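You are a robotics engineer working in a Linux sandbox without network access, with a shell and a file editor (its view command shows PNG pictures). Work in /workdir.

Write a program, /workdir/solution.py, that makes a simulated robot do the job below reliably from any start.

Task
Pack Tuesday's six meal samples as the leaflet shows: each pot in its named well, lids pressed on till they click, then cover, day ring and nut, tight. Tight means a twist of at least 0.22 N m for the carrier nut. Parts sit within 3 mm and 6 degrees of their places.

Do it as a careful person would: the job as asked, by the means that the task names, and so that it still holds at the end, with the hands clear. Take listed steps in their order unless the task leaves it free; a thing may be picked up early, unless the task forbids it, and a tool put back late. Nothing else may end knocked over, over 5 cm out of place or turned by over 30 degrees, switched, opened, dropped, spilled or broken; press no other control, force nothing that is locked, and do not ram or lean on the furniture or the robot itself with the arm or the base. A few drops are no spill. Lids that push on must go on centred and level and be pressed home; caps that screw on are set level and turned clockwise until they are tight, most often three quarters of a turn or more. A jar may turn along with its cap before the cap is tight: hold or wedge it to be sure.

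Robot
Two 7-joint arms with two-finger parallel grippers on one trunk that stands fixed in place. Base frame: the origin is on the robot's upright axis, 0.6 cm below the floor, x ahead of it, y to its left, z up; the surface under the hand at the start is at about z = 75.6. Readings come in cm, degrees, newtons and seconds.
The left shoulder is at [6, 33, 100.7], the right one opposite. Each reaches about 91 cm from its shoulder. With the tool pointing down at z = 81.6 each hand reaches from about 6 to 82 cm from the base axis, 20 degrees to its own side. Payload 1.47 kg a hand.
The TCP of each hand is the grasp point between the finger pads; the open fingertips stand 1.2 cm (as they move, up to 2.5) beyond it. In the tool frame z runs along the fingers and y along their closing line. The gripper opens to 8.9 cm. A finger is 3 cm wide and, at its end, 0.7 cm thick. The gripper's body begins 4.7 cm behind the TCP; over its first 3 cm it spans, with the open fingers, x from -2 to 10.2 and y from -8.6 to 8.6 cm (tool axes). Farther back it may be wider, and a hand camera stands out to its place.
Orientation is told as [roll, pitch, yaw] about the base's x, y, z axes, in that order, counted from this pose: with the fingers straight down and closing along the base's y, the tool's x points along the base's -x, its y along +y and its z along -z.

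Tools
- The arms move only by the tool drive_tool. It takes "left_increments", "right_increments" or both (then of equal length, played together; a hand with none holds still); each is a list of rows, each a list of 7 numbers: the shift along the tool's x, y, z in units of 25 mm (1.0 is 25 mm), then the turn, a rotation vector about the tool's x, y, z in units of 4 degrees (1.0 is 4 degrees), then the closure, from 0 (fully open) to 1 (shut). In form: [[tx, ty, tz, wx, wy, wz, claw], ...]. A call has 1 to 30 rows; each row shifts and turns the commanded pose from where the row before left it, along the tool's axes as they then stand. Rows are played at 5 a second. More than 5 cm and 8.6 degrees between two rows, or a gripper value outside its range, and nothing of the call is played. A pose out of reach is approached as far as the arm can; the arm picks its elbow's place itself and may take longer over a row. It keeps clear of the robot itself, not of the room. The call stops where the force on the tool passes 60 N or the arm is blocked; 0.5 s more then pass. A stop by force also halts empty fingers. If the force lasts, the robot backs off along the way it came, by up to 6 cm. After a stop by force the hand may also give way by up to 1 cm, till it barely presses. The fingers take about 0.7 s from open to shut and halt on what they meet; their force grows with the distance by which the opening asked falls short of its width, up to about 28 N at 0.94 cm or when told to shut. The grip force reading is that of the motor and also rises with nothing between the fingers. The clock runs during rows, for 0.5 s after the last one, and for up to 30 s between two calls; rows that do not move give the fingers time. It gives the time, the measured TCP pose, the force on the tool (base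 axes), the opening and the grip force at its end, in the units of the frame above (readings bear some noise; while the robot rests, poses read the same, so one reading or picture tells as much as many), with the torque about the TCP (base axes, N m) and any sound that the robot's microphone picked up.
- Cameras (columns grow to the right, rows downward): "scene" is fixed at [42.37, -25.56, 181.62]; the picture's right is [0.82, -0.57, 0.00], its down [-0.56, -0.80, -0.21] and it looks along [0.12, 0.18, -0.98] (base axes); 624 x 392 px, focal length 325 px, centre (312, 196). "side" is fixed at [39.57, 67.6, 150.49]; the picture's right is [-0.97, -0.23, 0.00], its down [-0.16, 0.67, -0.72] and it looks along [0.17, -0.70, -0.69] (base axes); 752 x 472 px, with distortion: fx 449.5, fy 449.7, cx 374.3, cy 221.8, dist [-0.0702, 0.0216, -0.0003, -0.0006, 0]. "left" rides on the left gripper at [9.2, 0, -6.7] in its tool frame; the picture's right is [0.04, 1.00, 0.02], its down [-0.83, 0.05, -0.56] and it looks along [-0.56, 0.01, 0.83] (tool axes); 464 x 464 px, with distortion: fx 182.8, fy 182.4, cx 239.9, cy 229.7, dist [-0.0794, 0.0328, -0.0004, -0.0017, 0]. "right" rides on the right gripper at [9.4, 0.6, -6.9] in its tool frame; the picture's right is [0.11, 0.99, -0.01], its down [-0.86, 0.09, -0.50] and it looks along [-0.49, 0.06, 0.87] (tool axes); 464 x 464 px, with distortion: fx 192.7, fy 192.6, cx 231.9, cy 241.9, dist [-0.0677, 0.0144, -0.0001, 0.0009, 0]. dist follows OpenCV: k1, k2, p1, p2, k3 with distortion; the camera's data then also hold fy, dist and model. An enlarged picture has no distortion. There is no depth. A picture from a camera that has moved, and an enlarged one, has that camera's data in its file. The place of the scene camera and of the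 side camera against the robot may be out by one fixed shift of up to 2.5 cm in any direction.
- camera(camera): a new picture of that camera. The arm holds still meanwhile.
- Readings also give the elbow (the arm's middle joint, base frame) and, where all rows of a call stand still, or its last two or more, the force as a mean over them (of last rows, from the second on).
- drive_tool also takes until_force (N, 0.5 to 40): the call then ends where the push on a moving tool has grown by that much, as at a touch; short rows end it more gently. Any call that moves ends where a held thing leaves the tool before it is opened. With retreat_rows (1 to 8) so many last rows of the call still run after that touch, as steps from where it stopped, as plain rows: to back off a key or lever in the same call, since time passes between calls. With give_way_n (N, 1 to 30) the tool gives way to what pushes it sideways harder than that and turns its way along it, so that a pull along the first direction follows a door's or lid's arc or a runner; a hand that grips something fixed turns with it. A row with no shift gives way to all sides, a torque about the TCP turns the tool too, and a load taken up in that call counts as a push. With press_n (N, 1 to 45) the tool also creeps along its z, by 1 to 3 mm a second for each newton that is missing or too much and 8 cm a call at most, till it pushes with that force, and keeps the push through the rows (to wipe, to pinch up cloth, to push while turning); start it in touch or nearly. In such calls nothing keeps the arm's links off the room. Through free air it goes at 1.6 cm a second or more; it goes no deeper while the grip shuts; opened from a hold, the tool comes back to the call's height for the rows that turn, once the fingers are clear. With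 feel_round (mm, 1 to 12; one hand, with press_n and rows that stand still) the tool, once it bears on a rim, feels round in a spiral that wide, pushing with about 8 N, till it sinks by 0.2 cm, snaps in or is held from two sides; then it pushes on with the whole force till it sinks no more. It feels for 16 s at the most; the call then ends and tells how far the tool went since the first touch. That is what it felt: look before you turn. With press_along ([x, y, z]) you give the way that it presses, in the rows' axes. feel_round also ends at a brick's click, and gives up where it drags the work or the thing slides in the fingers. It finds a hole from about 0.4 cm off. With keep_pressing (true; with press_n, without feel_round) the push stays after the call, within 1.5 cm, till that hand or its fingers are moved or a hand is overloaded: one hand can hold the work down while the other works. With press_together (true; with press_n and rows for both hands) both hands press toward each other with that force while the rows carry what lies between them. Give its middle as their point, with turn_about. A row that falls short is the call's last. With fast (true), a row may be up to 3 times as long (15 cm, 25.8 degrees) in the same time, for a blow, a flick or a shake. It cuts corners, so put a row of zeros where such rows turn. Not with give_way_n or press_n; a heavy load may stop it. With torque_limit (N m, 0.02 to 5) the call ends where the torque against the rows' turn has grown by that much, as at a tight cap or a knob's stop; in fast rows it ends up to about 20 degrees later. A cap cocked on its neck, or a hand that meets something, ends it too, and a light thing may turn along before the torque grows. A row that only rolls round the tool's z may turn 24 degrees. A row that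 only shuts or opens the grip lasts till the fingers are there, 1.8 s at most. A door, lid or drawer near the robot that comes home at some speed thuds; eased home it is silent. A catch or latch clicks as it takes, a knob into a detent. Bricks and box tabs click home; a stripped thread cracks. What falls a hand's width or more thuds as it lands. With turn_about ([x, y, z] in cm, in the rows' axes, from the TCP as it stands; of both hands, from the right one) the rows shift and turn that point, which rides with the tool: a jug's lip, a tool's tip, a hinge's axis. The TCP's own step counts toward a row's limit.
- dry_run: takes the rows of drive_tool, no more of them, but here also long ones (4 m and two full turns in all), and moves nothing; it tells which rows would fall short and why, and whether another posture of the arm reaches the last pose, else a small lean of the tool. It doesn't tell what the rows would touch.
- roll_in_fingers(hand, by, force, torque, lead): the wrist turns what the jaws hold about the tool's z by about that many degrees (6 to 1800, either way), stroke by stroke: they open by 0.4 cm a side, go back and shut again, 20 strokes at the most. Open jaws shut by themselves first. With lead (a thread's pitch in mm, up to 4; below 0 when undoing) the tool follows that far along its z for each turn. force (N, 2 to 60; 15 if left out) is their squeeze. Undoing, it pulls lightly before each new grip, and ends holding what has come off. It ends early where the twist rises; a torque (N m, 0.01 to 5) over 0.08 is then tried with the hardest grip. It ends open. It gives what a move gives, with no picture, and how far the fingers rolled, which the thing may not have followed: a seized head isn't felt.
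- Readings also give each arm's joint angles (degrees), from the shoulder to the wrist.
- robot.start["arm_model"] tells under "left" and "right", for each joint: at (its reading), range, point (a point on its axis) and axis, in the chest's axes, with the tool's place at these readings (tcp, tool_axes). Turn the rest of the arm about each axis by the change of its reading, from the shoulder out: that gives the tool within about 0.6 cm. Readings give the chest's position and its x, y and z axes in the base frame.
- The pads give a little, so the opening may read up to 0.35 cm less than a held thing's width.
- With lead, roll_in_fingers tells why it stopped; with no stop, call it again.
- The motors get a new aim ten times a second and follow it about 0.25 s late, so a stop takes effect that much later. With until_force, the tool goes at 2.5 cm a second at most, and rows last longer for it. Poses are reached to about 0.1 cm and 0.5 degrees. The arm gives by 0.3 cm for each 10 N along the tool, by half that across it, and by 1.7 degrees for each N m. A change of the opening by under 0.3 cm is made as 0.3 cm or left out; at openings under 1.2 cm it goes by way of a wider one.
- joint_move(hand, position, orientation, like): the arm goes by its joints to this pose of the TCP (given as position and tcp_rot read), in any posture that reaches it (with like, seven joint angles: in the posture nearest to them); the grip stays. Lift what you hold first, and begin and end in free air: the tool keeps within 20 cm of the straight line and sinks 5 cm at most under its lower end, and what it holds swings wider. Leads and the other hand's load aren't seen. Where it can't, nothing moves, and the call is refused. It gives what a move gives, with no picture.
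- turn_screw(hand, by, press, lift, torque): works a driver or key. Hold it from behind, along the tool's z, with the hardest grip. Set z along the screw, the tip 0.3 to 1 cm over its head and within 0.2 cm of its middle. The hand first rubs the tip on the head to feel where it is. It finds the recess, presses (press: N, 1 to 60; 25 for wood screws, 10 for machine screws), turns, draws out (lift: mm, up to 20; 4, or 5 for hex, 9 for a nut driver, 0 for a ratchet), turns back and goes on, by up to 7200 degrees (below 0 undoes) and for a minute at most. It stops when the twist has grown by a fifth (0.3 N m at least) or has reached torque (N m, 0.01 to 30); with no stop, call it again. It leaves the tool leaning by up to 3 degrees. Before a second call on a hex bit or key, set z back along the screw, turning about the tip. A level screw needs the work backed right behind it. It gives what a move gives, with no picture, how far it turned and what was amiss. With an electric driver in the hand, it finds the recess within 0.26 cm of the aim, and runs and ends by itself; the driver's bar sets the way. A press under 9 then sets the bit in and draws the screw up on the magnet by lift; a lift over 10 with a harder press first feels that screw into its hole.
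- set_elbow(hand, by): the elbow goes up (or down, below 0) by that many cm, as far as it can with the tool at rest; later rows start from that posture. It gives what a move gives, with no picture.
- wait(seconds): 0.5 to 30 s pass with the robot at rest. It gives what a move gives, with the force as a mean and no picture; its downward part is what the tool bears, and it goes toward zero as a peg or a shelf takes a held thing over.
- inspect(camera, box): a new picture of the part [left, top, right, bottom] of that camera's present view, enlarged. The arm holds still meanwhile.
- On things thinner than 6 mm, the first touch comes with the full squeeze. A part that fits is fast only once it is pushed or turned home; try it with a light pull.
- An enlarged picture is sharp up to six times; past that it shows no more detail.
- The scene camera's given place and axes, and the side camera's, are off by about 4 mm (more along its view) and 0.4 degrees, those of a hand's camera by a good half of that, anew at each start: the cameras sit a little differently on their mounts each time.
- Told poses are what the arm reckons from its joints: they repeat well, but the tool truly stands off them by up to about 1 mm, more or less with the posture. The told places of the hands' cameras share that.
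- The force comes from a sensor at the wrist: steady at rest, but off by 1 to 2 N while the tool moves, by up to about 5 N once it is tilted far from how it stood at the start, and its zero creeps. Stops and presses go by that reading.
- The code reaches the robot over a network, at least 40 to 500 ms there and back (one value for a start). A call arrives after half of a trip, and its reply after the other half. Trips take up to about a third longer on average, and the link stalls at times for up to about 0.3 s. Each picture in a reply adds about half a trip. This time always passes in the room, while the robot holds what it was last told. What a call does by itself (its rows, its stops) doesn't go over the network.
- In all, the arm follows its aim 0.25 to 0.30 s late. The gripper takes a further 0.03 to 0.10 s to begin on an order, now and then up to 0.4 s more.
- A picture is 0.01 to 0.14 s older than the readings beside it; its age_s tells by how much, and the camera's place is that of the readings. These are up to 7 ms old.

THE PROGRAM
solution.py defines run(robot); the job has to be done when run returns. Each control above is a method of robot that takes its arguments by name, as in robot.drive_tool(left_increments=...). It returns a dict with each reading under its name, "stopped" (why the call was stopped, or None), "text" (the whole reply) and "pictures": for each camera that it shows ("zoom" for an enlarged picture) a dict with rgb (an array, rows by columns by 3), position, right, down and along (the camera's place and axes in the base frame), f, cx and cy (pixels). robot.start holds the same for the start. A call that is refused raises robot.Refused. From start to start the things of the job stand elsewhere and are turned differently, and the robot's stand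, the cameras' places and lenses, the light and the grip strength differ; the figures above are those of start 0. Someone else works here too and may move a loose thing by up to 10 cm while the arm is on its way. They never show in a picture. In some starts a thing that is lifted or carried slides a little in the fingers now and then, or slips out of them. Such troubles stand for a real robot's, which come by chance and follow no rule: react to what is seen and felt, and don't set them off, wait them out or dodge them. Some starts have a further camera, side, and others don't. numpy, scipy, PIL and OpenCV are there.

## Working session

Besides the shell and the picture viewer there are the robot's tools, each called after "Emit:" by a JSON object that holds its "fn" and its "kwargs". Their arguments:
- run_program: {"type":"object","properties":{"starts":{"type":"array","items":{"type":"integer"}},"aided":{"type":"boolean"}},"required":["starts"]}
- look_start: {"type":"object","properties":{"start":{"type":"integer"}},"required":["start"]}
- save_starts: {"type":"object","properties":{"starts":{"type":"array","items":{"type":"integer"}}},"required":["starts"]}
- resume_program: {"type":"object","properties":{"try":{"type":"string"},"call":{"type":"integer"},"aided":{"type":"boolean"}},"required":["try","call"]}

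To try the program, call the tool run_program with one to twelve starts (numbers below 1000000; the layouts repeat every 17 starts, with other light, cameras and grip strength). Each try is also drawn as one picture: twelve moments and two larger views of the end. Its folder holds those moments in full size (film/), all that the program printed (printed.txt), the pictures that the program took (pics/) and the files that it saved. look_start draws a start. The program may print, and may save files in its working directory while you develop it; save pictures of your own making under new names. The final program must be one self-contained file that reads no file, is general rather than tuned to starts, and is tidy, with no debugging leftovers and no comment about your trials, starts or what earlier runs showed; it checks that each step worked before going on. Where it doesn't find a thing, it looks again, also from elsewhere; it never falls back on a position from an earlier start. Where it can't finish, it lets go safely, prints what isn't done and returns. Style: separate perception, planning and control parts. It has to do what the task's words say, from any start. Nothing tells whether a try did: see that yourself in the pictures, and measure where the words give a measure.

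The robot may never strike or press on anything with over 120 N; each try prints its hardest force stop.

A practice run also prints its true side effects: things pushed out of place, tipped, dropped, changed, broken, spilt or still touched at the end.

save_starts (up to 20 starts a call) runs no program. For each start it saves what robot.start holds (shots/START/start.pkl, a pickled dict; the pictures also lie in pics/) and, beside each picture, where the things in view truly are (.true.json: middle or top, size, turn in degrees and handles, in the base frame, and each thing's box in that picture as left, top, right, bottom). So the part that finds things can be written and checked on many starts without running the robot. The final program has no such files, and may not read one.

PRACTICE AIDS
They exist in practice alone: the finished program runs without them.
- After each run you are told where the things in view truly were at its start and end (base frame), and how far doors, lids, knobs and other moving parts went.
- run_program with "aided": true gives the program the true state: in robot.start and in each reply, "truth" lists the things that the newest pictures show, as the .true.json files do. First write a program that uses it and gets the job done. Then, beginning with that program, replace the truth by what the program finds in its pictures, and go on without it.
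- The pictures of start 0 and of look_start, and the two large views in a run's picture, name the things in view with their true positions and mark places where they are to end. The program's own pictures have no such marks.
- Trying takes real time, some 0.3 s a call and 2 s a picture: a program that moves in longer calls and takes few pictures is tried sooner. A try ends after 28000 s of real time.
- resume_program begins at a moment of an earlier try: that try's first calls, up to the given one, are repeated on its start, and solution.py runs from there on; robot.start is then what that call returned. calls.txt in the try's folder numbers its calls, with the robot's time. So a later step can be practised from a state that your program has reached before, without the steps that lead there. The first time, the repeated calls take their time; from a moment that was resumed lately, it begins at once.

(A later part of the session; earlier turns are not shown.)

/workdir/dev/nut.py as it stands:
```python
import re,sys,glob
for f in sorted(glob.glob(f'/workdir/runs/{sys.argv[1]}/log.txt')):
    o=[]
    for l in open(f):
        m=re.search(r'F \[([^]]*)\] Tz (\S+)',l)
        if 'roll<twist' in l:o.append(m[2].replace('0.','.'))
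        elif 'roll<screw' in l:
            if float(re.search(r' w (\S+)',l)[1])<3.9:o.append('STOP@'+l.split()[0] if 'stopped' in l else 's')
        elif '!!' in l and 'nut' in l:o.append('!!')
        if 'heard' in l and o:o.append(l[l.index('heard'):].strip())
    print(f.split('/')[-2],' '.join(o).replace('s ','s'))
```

Emit:
{"fn": "run_program", "kwargs": {"starts": [15,1,14,10,31,32,33,34,35,36], "aided": true}}

```text
start 15: the program ran to its end; ended at 871 s after 422 calls; force stops 0; side effects: none; picture: runs/022_start15/film.png
truly, at the start (base frame, cm): sample carrier middle [66.0, 10.1, 80.4], turned -106.0 degrees; soup sample pot middle [62.9, -17.3, 77.9], turned 99.0 degrees; stew sample pot middle [57.4, 34.2, 77.9], turned -174.0 degrees; peas sample pot middle [61.4, 39.7, 77.9], turned 133.0 degrees; mash sample pot middle [56.3, 27.8, 77.9], turned -176.0 degrees; carrots sample pot middle [65.0, -25.0, 77.9], turned -15.0 degrees; berries sample pot middle [59.5, -10.3, 77.9], turned -122.0 degrees; carrier cover middle [70.3, 32.6, 76.2], turned -7.0 degrees; tuesday ring middle [69.8, -15.1, 75.9], turned 112.0 degrees; sample lid middle [49.7, 27.2, 76.0], turned 146.0 degrees; sample lid middle [49.8, 42.4, 76.0], turned 76.0 degrees; sample lid middle [50.3, 35.3, 76.0], turned -158.0 degrees; sample lid middle [56.7, -25.4, 76.0], turned 116.0 degrees; sample lid middle [51.3, -11.9, 76.0], turned 107.0 degrees; sample lid middle [55.5, -18.7, 76.0], turned 75.0 degrees; carrier nut middle [74.8, -10.0, 76.2], turned 177.0 degrees
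truly, at the end (base frame, cm): sample carrier middle [66.0, 10.1, 80.4], turned -106.0 degrees; soup sample pot middle [67.6, 16.2, 78.6], turned -146.0 degrees; stew sample pot middle [72.1, 11.6, 78.6], turned 150.0 degrees; peas sample pot middle [70.3, 5.5, 78.6], turned -179.0 degrees; mash sample pot middle [64.1, 3.9, 78.6], turned 119.0 degrees; carrots sample pot middle [59.7, 8.5, 78.6], turned -69.0 degrees; berries sample pot middle [61.4, 14.7, 78.6], turned -109.0 degrees; carrier cover middle [65.9, 10.0, 82.5], turned -30.0 degrees; tuesday ring middle [65.9, 10.1, 83.9], turned 172.0 degrees; sample lid middle [72.1, 11.6, 80.9], turned 9.0 degrees; sample lid middle [64.1, 3.9, 80.9], turned -1.0 degrees; sample lid middle [67.6, 16.2, 80.9], turned 154.0 degrees; sample lid middle [61.4, 14.7, 80.9], turned 35.0 degrees; sample lid middle [59.7, 8.5, 80.9], turned 41.0 degrees; sample lid middle [70.3, 5.5, 80.9], turned 3.0 degrees; carrier nut middle [66.0, 10.1, 85.3], turned 42.0 degrees
871 All is packed and the nut is tight.

start 1: the program ran to its end; ended at 805 s after 424 calls; force stops 0; side effects: none; picture: runs/022_start1/film.png
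truly, at the start (base frame, cm): sample carrier middle [57.4, 19.5, 80.0], turned -73.0 degrees; soup sample pot middle [50.1, 1.3, 77.4], turned -102.0 degrees; stew sample pot middle [50.7, -6.5, 77.4], turned -3.0 degrees; peas sample pot middle [47.4, 43.9, 77.4], turned -148.0 degrees; mash sample pot middle [50.8, -14.1, 77.4], turned 36.0 degrees; carrots sample pot middle [49.0, 33.3, 77.4], turned 83.0 degrees; berries sample pot middle [49.1, 50.5, 77.4], turned -39.0 degrees; carrier cover middle [59.6, 43.7, 75.6], turned -35.0 degrees; tuesday ring middle [61.3, -5.5, 75.3], turned 168.0 degrees; sample lid middle [42.4, 33.2, 75.5], turned 136.0 degrees; sample lid middle [39.8, 50.8, 75.5], turned 106.0 degrees; sample lid middle [41.1, 40.8, 75.5], turned -74.0 degrees; sample lid middle [43.4, -14.9, 75.5], turned 3.0 degrees; sample lid middle [42.5, 1.8, 75.5], turned 146.0 degrees; sample lid middle [42.3, -6.3, 75.5], turned -116.0 degrees; carrier nut middle [66.9, 0.6, 75.6], turned 176.0 degrees
truly, at the end (base frame, cm): sample carrier middle [56.5, 19.1, 80.0], turned -72.0 degrees; soup sample pot middle [54.5, 25.5, 78.1], turned -13.0 degrees; stew sample pot middle [61.0, 24.0, 78.1], turned 20.0 degrees; peas sample pot middle [63.1, 17.6, 78.1], turned 134.0 degrees; mash sample pot middle [58.5, 12.6, 78.1], turned 42.0 degrees; carrots sample pot middle [52.0, 14.1, 78.1], turned 78.0 degrees; berries sample pot middle [50.0, 20.5, 78.1], turned -86.0 degrees; carrier cover middle [56.5, 19.0, 82.3], turned -64.0 degrees; tuesday ring middle [56.5, 19.0, 83.7], turned 162.0 degrees; sample lid middle [54.5, 25.5, 80.5], turned -140.0 degrees; sample lid middle [50.0, 20.5, 80.5], turned 71.0 degrees; sample lid middle [61.0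, 24.0, 80.5], turned -33.0 degrees; sample lid middle [52.0, 14.1, 80.5], turned -3.0 degrees; sample lid middle [58.5, 12.6, 80.5], turned 50.0 degrees; sample lid middle [63.1, 17.6, 80.5], turned -111.0 degrees; carrier nut middle [56.5, 19.1, 85.2], turned 129.0 degrees
805 All is packed and the nut is tight.

start 14: the program ran to its end; ended at 865 s after 413 calls; force stops 0; side effects: none; picture: runs/022_start14/film.png
truly, at the start (base frame, cm): sample carrier middle [54.8, 1.8, 82.0], turned -87.0 degrees; soup sample pot middle [47.8, 37.3, 79.3], turned -144.0 degrees; stew sample pot middle [52.3, 19.8, 79.3], turned -120.0 degrees; peas sample pot middle [56.3, -30.3, 79.3], turned -153.0 degrees; mash sample pot middle [49.5, 26.9, 79.3], turned 24.0 degrees; carrots sample pot middle [56.1, -15.0, 79.3], turned 67.0 degrees; berries sample pot middle [54.2, -23.1, 79.3], turned 9.0 degrees; carrier cover middle [63.2, 28.1, 77.3], turned 154.0 degrees; tuesday ring middle [63.7, -24.6, 77.0], turned 68.0 degrees; sample lid middle [41.7, 19.5, 77.2], turned -3.0 degrees; sample lid middle [40.4, 37.3, 77.2], turned -159.0 degrees; sample lid middle [40.8, 27.6, 77.2], turned -164.0 degrees; sample lid middle [49.0, -32.5, 77.2], turned 111.0 degrees; sample lid middle [47.2, -14.9, 77.2], turned -167.0 degrees; sample lid middle [46.3, -25.0, 77.2], turned 16.0 degrees; carrier nut middle [73.2, -20.8, 77.3], turned -95.0 degrees
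truly, at the end (base frame, cm): sample carrier middle [54.8, 1.8, 82.0], turned -87.0 degrees; soup sample pot middle [54.3, 8.8, 80.0], turned -102.0 degrees; stew sample pot middle [60.7, 5.6, 80.0], turned -121.0 degrees; peas sample pot middle [61.0, -1.4, 80.0], turned -142.0 degrees; mash sample pot middle [55.1, -5.3, 80.0], turned -18.0 degrees; carrots sample pot middle [48.9, -2.2, 80.0], turned 37.0 degrees; berries sample pot middle [48.4, 5.1, 80.0], turned 57.0 degrees; carrier cover middle [54.8, 1.7, 84.4], turned 107.0 degrees; tuesday ring middle [54.8, 1.8, 85.9], turned 92.0 degrees; sample lid middle [48.9, -2.2, 82.6], turned -28.0 degrees; sample lid middle [55.1, -5.3, 82.6], turned 99.0 degrees; sample lid middle [54.3, 8.8, 82.6], turned 173.0 degrees; sample lid middle [60.7, 5.6, 82.6], turned 111.0 degrees; sample lid middle [61.0, -1.4, 82.6], turned 151.0 degrees; sample lid middle [48.4, 5.1, 82.6], turned 69.0 degrees; carrier nut middle [54.8, 1.8, 87.5], turned 73.0 degrees
152 Setback: the stew slipped out of the left hand.
865 All is packed and the nut is tight.

start 10: the program ran to its end; ended at 886 s after 390 calls; force stops 0; side effects: none; picture: runs/022_start10/film.png
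truly, at the start (base frame, cm): sample carrier middle [54.6, 9.2, 80.2], turned -98.0 degrees; soup sample pot middle [52.9, -8.3, 77.7], turned -117.0 degrees; stew sample pot middle [49.4, 32.2, 77.7], turned 16.0 degrees; peas sample pot middle [52.4, -15.8, 77.7], turned 3.0 degrees; mash sample pot middle [49.7, 26.3, 77.7], turned -84.0 degrees; carrots sample pot middle [50.1, 42.0, 77.7], turned -71.0 degrees; berries sample pot middle [51.9, -21.7, 77.7], turned -80.0 degrees; carrier cover middle [63.9, 32.5, 75.9], turned -74.0 degrees; tuesday ring middle [59.4, -16.0, 75.6], turned 41.0 degrees; sample lid middle [41.7, 26.3, 75.8], turned 170.0 degrees; sample lid middle [41.7, 40.9, 75.8], turned 59.0 degrees; sample lid middle [43.0, 34.3, 75.8], turned -125.0 degrees; sample lid middle [43.0, -22.7, 75.8], turned 62.0 degrees; sample lid middle [46.8, -9.8, 75.8], turned 33.0 degrees; sample lid middle [45.9, -16.3, 75.8], turned -59.0 degrees; carrier nut middle [65.6, -14.6, 75.9], turned 76.0 degrees
truly, at the end (base frame, cm): sample carrier middle [54.6, 9.2, 80.2], turned -99.0 degrees; soup sample pot middle [55.5, 15.7, 78.3], turned -45.0 degrees; stew sample pot middle [60.5, 11.5, 78.3], turned -8.0 degrees; peas sample pot middle [59.6, 5.2, 78.3], turned 27.0 degrees; mash sample pot middle [53.6, 2.8, 78.3], turned -137.0 degrees; carrots sample pot middle [48.5, 6.8, 78.3], turned -113.0 degrees; berries sample pot middle [49.6, 13.3, 78.3], turned -44.0 degrees; carrier cover middle [54.5, 9.2, 82.3], turned -116.0 degrees; tuesday ring middle [54.6, 9.2, 83.7], turned 90.0 degrees; sample lid middle [48.5, 6.8, 80.6], turned 121.0 degrees; sample lid middle [53.6, 2.8, 80.6], turned -84.0 degrees; sample lid middle [55.5, 15.7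, 80.6], turned -72.0 degrees; sample lid middle [49.6, 13.3, 80.6], turned 110.0 degrees; sample lid middle [59.6, 5.2, 80.6], turned 26.0 degrees; sample lid middle [60.5, 11.5, 80.6], turned 14.0 degrees; carrier nut middle [54.6, 9.2, 85.1], turned -147.0 degrees
886 All is packed and the nut is tight.

start 31: the program ran to its end; ended at 957 s after 442 calls; force stops 0; side effects: none; picture: runs/022_start31/film.png
truly, at the start (base frame, cm): sample carrier middle [54.8, 1.8, 82.0], turned -87.0 degrees; soup sample pot middle [47.8, 37.3, 79.3], turned -144.0 degrees; stew sample pot middle [52.3, 19.8, 79.3], turned -120.0 degrees; peas sample pot middle [56.3, -30.3, 79.3], turned -153.0 degrees; mash sample pot middle [49.5, 26.9, 79.3], turned 24.0 degrees; carrots sample pot middle [56.1, -15.0, 79.3], turned 67.0 degrees; berries sample pot middle [54.2, -23.1, 79.3], turned 9.0 degrees; carrier cover middle [63.2, 28.1, 77.3], turned 154.0 degrees; tuesday ring middle [63.7, -24.6, 77.0], turned 68.0 degrees; sample lid middle [41.7, 19.5, 77.2], turned -3.0 degrees; sample lid middle [40.4, 37.3, 77.2], turned -159.0 degrees; sample lid middle [40.8, 27.6, 77.2], turned -164.0 degrees; sample lid middle [49.0, -32.5, 77.2], turned 111.0 degrees; sample lid middle [47.2, -14.9, 77.2], turned -167.0 degrees; sample lid middle [46.3, -25.0, 77.2], turned 16.0 degrees; carrier nut middle [73.2, -20.8, 77.3], turned -95.0 degrees
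truly, at the end (base frame, cm): sample carrier middle [54.8, 1.8, 82.0], turned -87.0 degrees; soup sample pot middle [54.3, 8.9, 80.0], turned -102.0 degrees; stew sample pot middle [60.7, 5.6, 80.0], turned -120.0 degrees; peas sample pot middle [61.0, -1.3, 80.0], turned -140.0 degrees; mash sample pot middle [55.1, -5.3, 80.0], turned -12.0 degrees; carrots sample pot middle [48.8, -2.1, 80.0], turned 37.0 degrees; berries sample pot middle [48.4, 5.2, 80.0], turned 70.0 degrees; carrier cover middle [54.7, 1.8, 84.4], turned 107.0 degrees; tuesday ring middle [54.7, 1.8, 85.9], turned 92.0 degrees; sample lid middle [48.8, -2.1, 82.6], turned -21.0 degrees; sample lid middle [55.1, -5.3, 82.6], turned 100.0 degrees; sample lid middle [54.3, 8.9, 82.6], turned 171.0 degrees; sample lid middle [60.7, 5.6, 82.6], turned 111.0 degrees; sample lid middle [61.0, -1.3, 82.6], turned 151.0 degrees; sample lid middle [48.4, 5.2, 82.6], turned 71.0 degrees; carrier nut middle [54.8, 1.8, 87.5], turned 74.0 degrees
208 Setback: the berries isn't where it was.
957 All is packed and the nut is tight.

start 32: the program ran to its end; ended at 1012 s after 449 calls; force stops 0; side effects: none; picture: runs/022_start32/film.png
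truly, at the start (base frame, cm): sample carrier middle [66.0, 10.1, 80.4], turned -106.0 degrees; soup sample pot middle [62.9, -17.3, 77.9], turned 99.0 degrees; stew sample pot middle [57.4, 34.2, 77.9], turned -174.0 degrees; peas sample pot middle [61.4, 39.7, 77.9], turned 133.0 degrees; mash sample pot middle [56.4, 27.7, 77.9], turned -176.0 degrees; carrots sample pot middle [65.0, -25.1, 77.9], turned -15.0 degrees; berries sample pot middle [59.5, -10.3, 77.9], turned -122.0 degrees; carrier cover middle [70.3, 32.6, 76.2], turned -7.0 degrees; tuesday ring middle [69.8, -15.1, 75.9], turned 112.0 degrees; sample lid middle [49.7, 27.1, 76.0], turned 146.0 degrees; sample lid middle [49.9, 42.4, 76.0], turned 76.0 degrees; sample lid middle [50.3, 35.3, 76.0], turned -158.0 degrees; sample lid middle [56.7, -25.4, 76.0], turned 116.0 degrees; sample lid middle [51.2, -11.9, 76.0], turned 107.0 degrees; sample lid middle [55.5, -18.8, 76.0], turned 74.0 degrees; carrier nut middle [74.8, -10.0, 76.2], turned 177.0 degrees
truly, at the end (base frame, cm): sample carrier middle [66.0, 10.0, 80.4], turned -106.0 degrees; soup sample pot middle [67.6, 16.2, 78.6], turned -146.0 degrees; stew sample pot middle [72.1, 11.7, 78.6], turned 150.0 degrees; peas sample pot middle [70.3, 5.5, 78.6], turned -179.0 degrees; mash sample pot middle [64.1, 3.9, 78.6], turned 119.0 degrees; carrots sample pot middle [59.7, 8.4, 78.6], turned -69.0 degrees; berries sample pot middle [61.4, 14.6, 78.6], turned -116.0 degrees; carrier cover middle [66.0, 10.0, 82.5], turned -26.0 degrees; tuesday ring middle [66.0, 10.1, 83.9], turned 173.0 degrees; sample lid middle [72.1, 11.7, 80.9], turned -135.0 degrees; sample lid middle [64.1, 3.9, 80.9], turned -8.0 degrees; sample lid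 middle [67.6, 16.2, 80.9], turned 154.0 degrees; sample lid middle [61.4, 14.6, 80.9], turned 39.0 degrees; sample lid middle [59.7, 8.4, 80.9], turned 35.0 degrees; sample lid middle [70.3, 5.5, 80.9], turned 0.0 degrees; carrier nut middle [66.0, 10.0, 85.3], turned 40.0 degrees
224 Setback: the carrots isn't where it was.
652 Setback: the cover isn't where it was.
1012 All is packed and the nut is tight.

start 33: the program ran to its end; ended at 733 s after 365 calls; force stops 0; side effects: none; picture: runs/022_start33/film.png
truly, at the start (base frame, cm): sample carrier middle [47.3, 10.3, 81.6], turned -97.0 degrees; soup sample pot middle [45.6, -5.5, 78.8], turned 171.0 degrees; stew sample pot middle [42.4, 34.9, 78.8], turned -102.0 degrees; peas sample pot middle [41.7, -22.1, 78.8], turned -15.0 degrees; mash sample pot middle [44.7, 26.1, 78.8], turned -77.0 degrees; carrots sample pot middle [41.3, 45.6, 78.8], turned -173.0 degrees; berries sample pot middle [42.9, -12.9, 78.8], turned -18.0 degrees; carrier cover middle [56.6, -21.4, 76.8], turned -147.0 degrees; tuesday ring middle [55.1, 34.3, 76.5], turned -6.0 degrees; sample lid middle [32.3, -22.1, 76.7], turned -28.0 degrees; sample lid middle [35.2, -7.3, 76.7], turned 76.0 degrees; sample lid middle [34.4, -15.4, 76.7], turned -2.0 degrees; sample lid middle [36.3, 26.6, 76.7], turned -8.0 degrees; sample lid middle [34.0, 43.7, 76.7], turned 93.0 degrees; sample lid middle [33.1, 34.1, 76.7], turned -86.0 degrees; carrier nut middle [61.1, 41.0, 76.8], turned 2.0 degrees
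truly, at the end (base frame, cm): sample carrier middle [47.3, 10.3, 81.5], turned -97.0 degrees; soup sample pot middle [48.2, 17.5, 79.5], turned 166.0 degrees; stew sample pot middle [54.0, 13.0, 79.5], turned -124.0 degrees; peas sample pot middle [53.0, 6.0, 79.5], turned 10.0 degrees; mash sample pot middle [46.4, 3.1, 79.5], turned -125.0 degrees; carrots sample pot middle [40.7, 7.5, 79.5], turned 139.0 degrees; berries sample pot middle [41.6, 14.5, 79.5], turned 6.0 degrees; carrier cover middle [47.3, 10.3, 83.9], turned -117.0 degrees; tuesday ring middle [47.4, 10.2, 85.5], turned -35.0 degrees; sample lid middle [46.4, 3.1, 82.1], turned 15.0 degrees; sample lid middle [53.0, 6.0, 82.1], turned 118.0 degrees; sample lid middle [41.6, 14.5, 82.1], turned 10.0 degrees; sample lid middle [54.0, 13.0, 82.1], turned 10.0 degrees; sample lid middle [40.7, 7.5, 82.1], turned 44.0 degrees; sample lid middle [48.2, 17.5, 82.1], turned -110.0 degrees; carrier nut middle [47.3, 10.3, 87.0], turned 34.0 degrees
733 All is packed and the nut is tight.

start 34: the program ran to its end; ended at 920 s after 396 calls; force stops 0; side effects: none; picture: runs/022_start34/film.png
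truly, at the start (base frame, cm): sample carrier middle [62.3, -3.1, 81.9], turned -98.0 degrees; soup sample pot middle [59.2, -29.2, 79.1], turned -14.0 degrees; stew sample pot middle [62.4, 28.2, 79.1], turned 115.0 degrees; peas sample pot middle [61.2, 21.2, 79.1], turned 69.0 degrees; mash sample pot middle [57.7, -19.3, 79.1], turned 122.0 degrees; carrots sample pot middle [59.5, 13.5, 79.1], turned 99.0 degrees; berries sample pot middle [59.6, -36.0, 79.1], turned -124.0 degrees; carrier cover middle [74.6, 16.6, 77.0], turned 121.0 degrees; tuesday ring middle [66.3, -29.8, 76.7], turned -25.0 degrees; sample lid middle [52.7, 16.2, 76.9], turned -68.0 degrees; sample lid middle [51.9, 33.0, 76.9], turned -55.0 degrees; sample lid middle [54.1, 24.0, 76.9], turned -26.0 degrees; sample lid middle [47.2, -37.1, 76.9], turned -76.0 degrees; sample lid middle [48.4, -20.2, 76.9], turned -153.0 degrees; sample lid middle [48.8, -29.7, 76.9], turned -55.0 degrees; carrier nut middle [77.0, -22.6, 77.0], turned -87.0 degrees
truly, at the end (base frame, cm): sample carrier middle [62.2, -3.2, 81.9], turned -98.0 degrees; soup sample pot middle [63.1, 4.1, 79.8], turned 16.0 degrees; stew sample pot middle [69.0, -0.6, 79.8], turned 86.0 degrees; peas sample pot middle [67.8, -7.8, 79.8], turned 143.0 degrees; mash sample pot middle [61.0, -10.5, 79.8], turned 152.0 degrees; carrots sample pot middle [55.3, -5.9, 79.8], turned 87.0 degrees; berries sample pot middle [56.4, 1.3, 79.8], turned -76.0 degrees; carrier cover middle [62.2, -3.2, 84.3], turned 126.0 degrees; tuesday ring middle [62.1, -3.1, 85.9], turned -2.0 degrees; sample lid middle [69.0, -0.6, 82.4], turned -13.0 degrees; sample lid middle [61.0, -10.5, 82.4], turned -175.0 degrees; sample lid middle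 [63.1, 4.1, 82.4], turned -80.0 degrees; sample lid middle [55.3, -5.9, 82.4], turned 7.0 degrees; sample lid middle [67.8, -7.8, 82.4], turned 111.0 degrees; sample lid middle [56.4, 1.3, 82.4], turned -43.0 degrees; carrier nut middle [62.2, -3.2, 87.5], turned -97.0 degrees
920 All is packed and the nut is tight.

start 35: the program ran to its end; ended at 841 s after 421 calls; force stops 0; side effects: none; picture: runs/022_start35/film.png
truly, at the start (base frame, cm): sample carrier middle [57.4, 19.5, 80.0], turned -73.0 degrees; soup sample pot middle [50.1, 1.3, 77.4], turned -102.0 degrees; stew sample pot middle [50.7, -6.5, 77.4], turned -3.0 degrees; peas sample pot middle [47.4, 43.9, 77.4], turned -148.0 degrees; mash sample pot middle [50.8, -14.1, 77.4], turned 36.0 degrees; carrots sample pot middle [49.0, 33.3, 77.4], turned 83.0 degrees; berries sample pot middle [49.1, 50.6, 77.4], turned -39.0 degrees; carrier cover middle [59.6, 43.7, 75.6], turned -35.0 degrees; tuesday ring middle [61.3, -5.5, 75.3], turned 168.0 degrees; sample lid middle [42.4, 33.2, 75.5], turned 136.0 degrees; sample lid middle [39.8, 50.8, 75.5], turned 106.0 degrees; sample lid middle [41.1, 40.8, 75.5], turned -74.0 degrees; sample lid middle [43.4, -14.9, 75.5], turned 3.0 degrees; sample lid middle [42.5, 1.8, 75.5], turned 146.0 degrees; sample lid middle [42.3, -6.3, 75.5], turned -116.0 degrees; carrier nut middle [66.9, 0.6, 75.6], turned 176.0 degrees
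truly, at the end (base frame, cm): sample carrier middle [57.4, 19.5, 80.0], turned -73.0 degrees; soup sample pot middle [55.3, 26.0, 78.1], turned -12.0 degrees; stew sample pot middle [61.9, 24.4, 78.1], turned 20.0 degrees; peas sample pot middle [63.9, 18.0, 78.1], turned 134.0 degrees; mash sample pot middle [59.3, 13.0, 78.1], turned 41.0 degrees; carrots sample pot middle [52.8, 14.5, 78.1], turned 86.0 degrees; berries sample pot middle [50.8, 21.0, 78.1], turned -86.0 degrees; carrier cover middle [57.3, 19.5, 82.3], turned -64.0 degrees; tuesday ring middle [57.3, 19.5, 83.7], turned 161.0 degrees; sample lid middle [55.3, 26.0, 80.5], turned 70.0 degrees; sample lid middle [50.8, 21.0, 80.5], turned 71.0 degrees; sample lid middle [61.9, 24.4, 80.5], turned -33.0 degrees; sample lid middle [52.8, 14.5, 80.5], turned 0.0 degrees; sample lid middle [59.3, 13.0, 80.5], turned 45.0 degrees; sample lid middle [63.9, 18.0, 80.5], turned -111.0 degrees; carrier nut middle [57.4, 19.5, 85.2], turned 119.0 degrees
841 All is packed and the nut is tight.

start 36: the program ran to its end; ended at 929 s after 415 calls; force stops 0; side effects: none; picture: runs/022_start36/film.png
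truly, at the start (base frame, cm): sample carrier middle [46.7, 13.0, 81.5], turned -84.0 degrees; soup sample pot middle [48.5, 37.5, 78.8], turned -133.0 degrees; stew sample pot middle [50.1, 29.4, 78.8], turned -177.0 degrees; peas sample pot middle [48.9, -5.0, 78.8], turned -18.0 degrees; mash sample pot middle [49.5, -20.7, 78.8], turned 52.0 degrees; carrots sample pot middle [47.3, -12.8, 78.8], turned 156.0 degrees; berries sample pot middle [49.3, 47.4, 78.8], turned -23.0 degrees; carrier cover middle [59.7, 35.2, 77.0], turned 96.0 degrees; tuesday ring middle [57.7, -12.2, 76.7], turned -157.0 degrees; sample lid middle [39.7, 31.9, 76.9], turned -86.0 degrees; sample lid middle [41.3, 45.5, 76.9], turned 152.0 degrees; sample lid middle [39.3, 38.8, 76.9], turned 86.0 degrees; sample lid middle [41.1, -21.3, 76.9], turned 88.0 degrees; sample lid middle [40.5, -3.9, 76.9], turned 38.0 degrees; sample lid middle [39.9, -13.8, 76.9], turned -179.0 degrees; carrier nut middle [61.0, -6.2, 77.0], turned 141.0 degrees
truly, at the end (base frame, cm): sample carrier middle [46.7, 13.0, 81.5], turned -84.0 degrees; soup sample pot middle [45.9, 19.7, 79.5], turned -97.0 degrees; stew sample pot middle [52.0, 17.0, 79.5], turned -172.0 degrees; peas sample pot middle [52.7, 10.2, 79.5], turned -17.0 degrees; mash sample pot middle [47.2, 6.3, 79.5], turned 94.0 degrees; carrots sample pot middle [41.0, 9.0, 79.5], turned -173.0 degrees; berries sample pot middle [40.3, 15.7, 79.5], turned -82.0 degrees; carrier cover middle [46.6, 12.9, 83.7], turned 61.0 degrees; tuesday ring middle [46.6, 12.9, 85.2], turned -121.0 degrees; sample lid middle [41.0, 9.0, 82.0], turned 11.0 degrees; sample lid middle [52.0, 17.0, 82.0], turned 169.0 degrees; sample lid middle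 [47.2, 6.3, 82.0], turned -75.0 degrees; sample lid middle [40.3, 15.7, 82.0], turned 40.0 degrees; sample lid middle [52.7, 10.2, 82.0], turned 9.0 degrees; sample lid middle [45.9, 19.7, 82.0], turned -161.0 degrees; carrier nut middle [46.7, 13.0, 86.7], turned 33.0 degrees
157 Setback: the stew slipped out of the left hand.
929 All is packed and the nut is tight.
```

```bash
cd /workdir && ls && ls runs | tail -20 && wc -l src/* && cat dev/build.sh && python dev/nut.py '022_*'
```

```text
dev
out
pics
runs
shots
solution.py
src
start0
020_start14
020_start15
020_start3
020_start4
020_start5
020_start7
020_start9
021_start1
021_start15
021_start4
022_start1
022_start10
022_start14
022_start15
022_start31
022_start32
022_start33
022_start34
022_start35
022_start36
  325 src/1_model.py
  232 src/2_vision.py
  204 src/3_survey.py
  379 src/4_plan.py
  181 src/6_control.py
  484 src/8_job.py
 1805 total
cd /workdir; cat src/[0-9]_*.py > solution.py; for f in "$@"; do cat dev/$f.py >> solution.py; done; python -m pyflakes solution.py 2>/dev/null | grep -v redefinition; python -c "import ast;ast.parse(open('solution.py').read())"
022_start1 sssssssssssssSTOP@403 .18 .24 .16 .27 .33 .33 .43 !!
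022_start10 sssssssssSTOP@369 .17 .17 .19 .36 .31 .4 !!
022_start14 sssssssssSTOP@394 .18 .01 .27 .19 .42 !!
022_start15 ssssssssssSTOP@398 .1 .13 .14 .21 .22 .28 .3 .37 !!
022_start31 sssssssssSTOP@409 .13 .17 .31 .38 .32 .21 .26 .21 .18 .1 .18 .31 .29 .04 .25 .4 !!
022_start32 ssssssssssSTOP@424 .14 .07 .21 .19 .31 .28 .34 .36 .47 !!
022_start33 sssssssssSTOP@348 .24 .33 .38 !!
022_start34 ssssssssssssSTOP@377 .16 .13 .11 .4 !!
022_start35 sssssssssssssssSTOP@398 .1 .15 .21 .27 .08 .1 .27 .35 !!
022_start36 sssssssssSTOP@391 .01 .05 .13 .24 .13 .11 .3 .25 .37 !!
```

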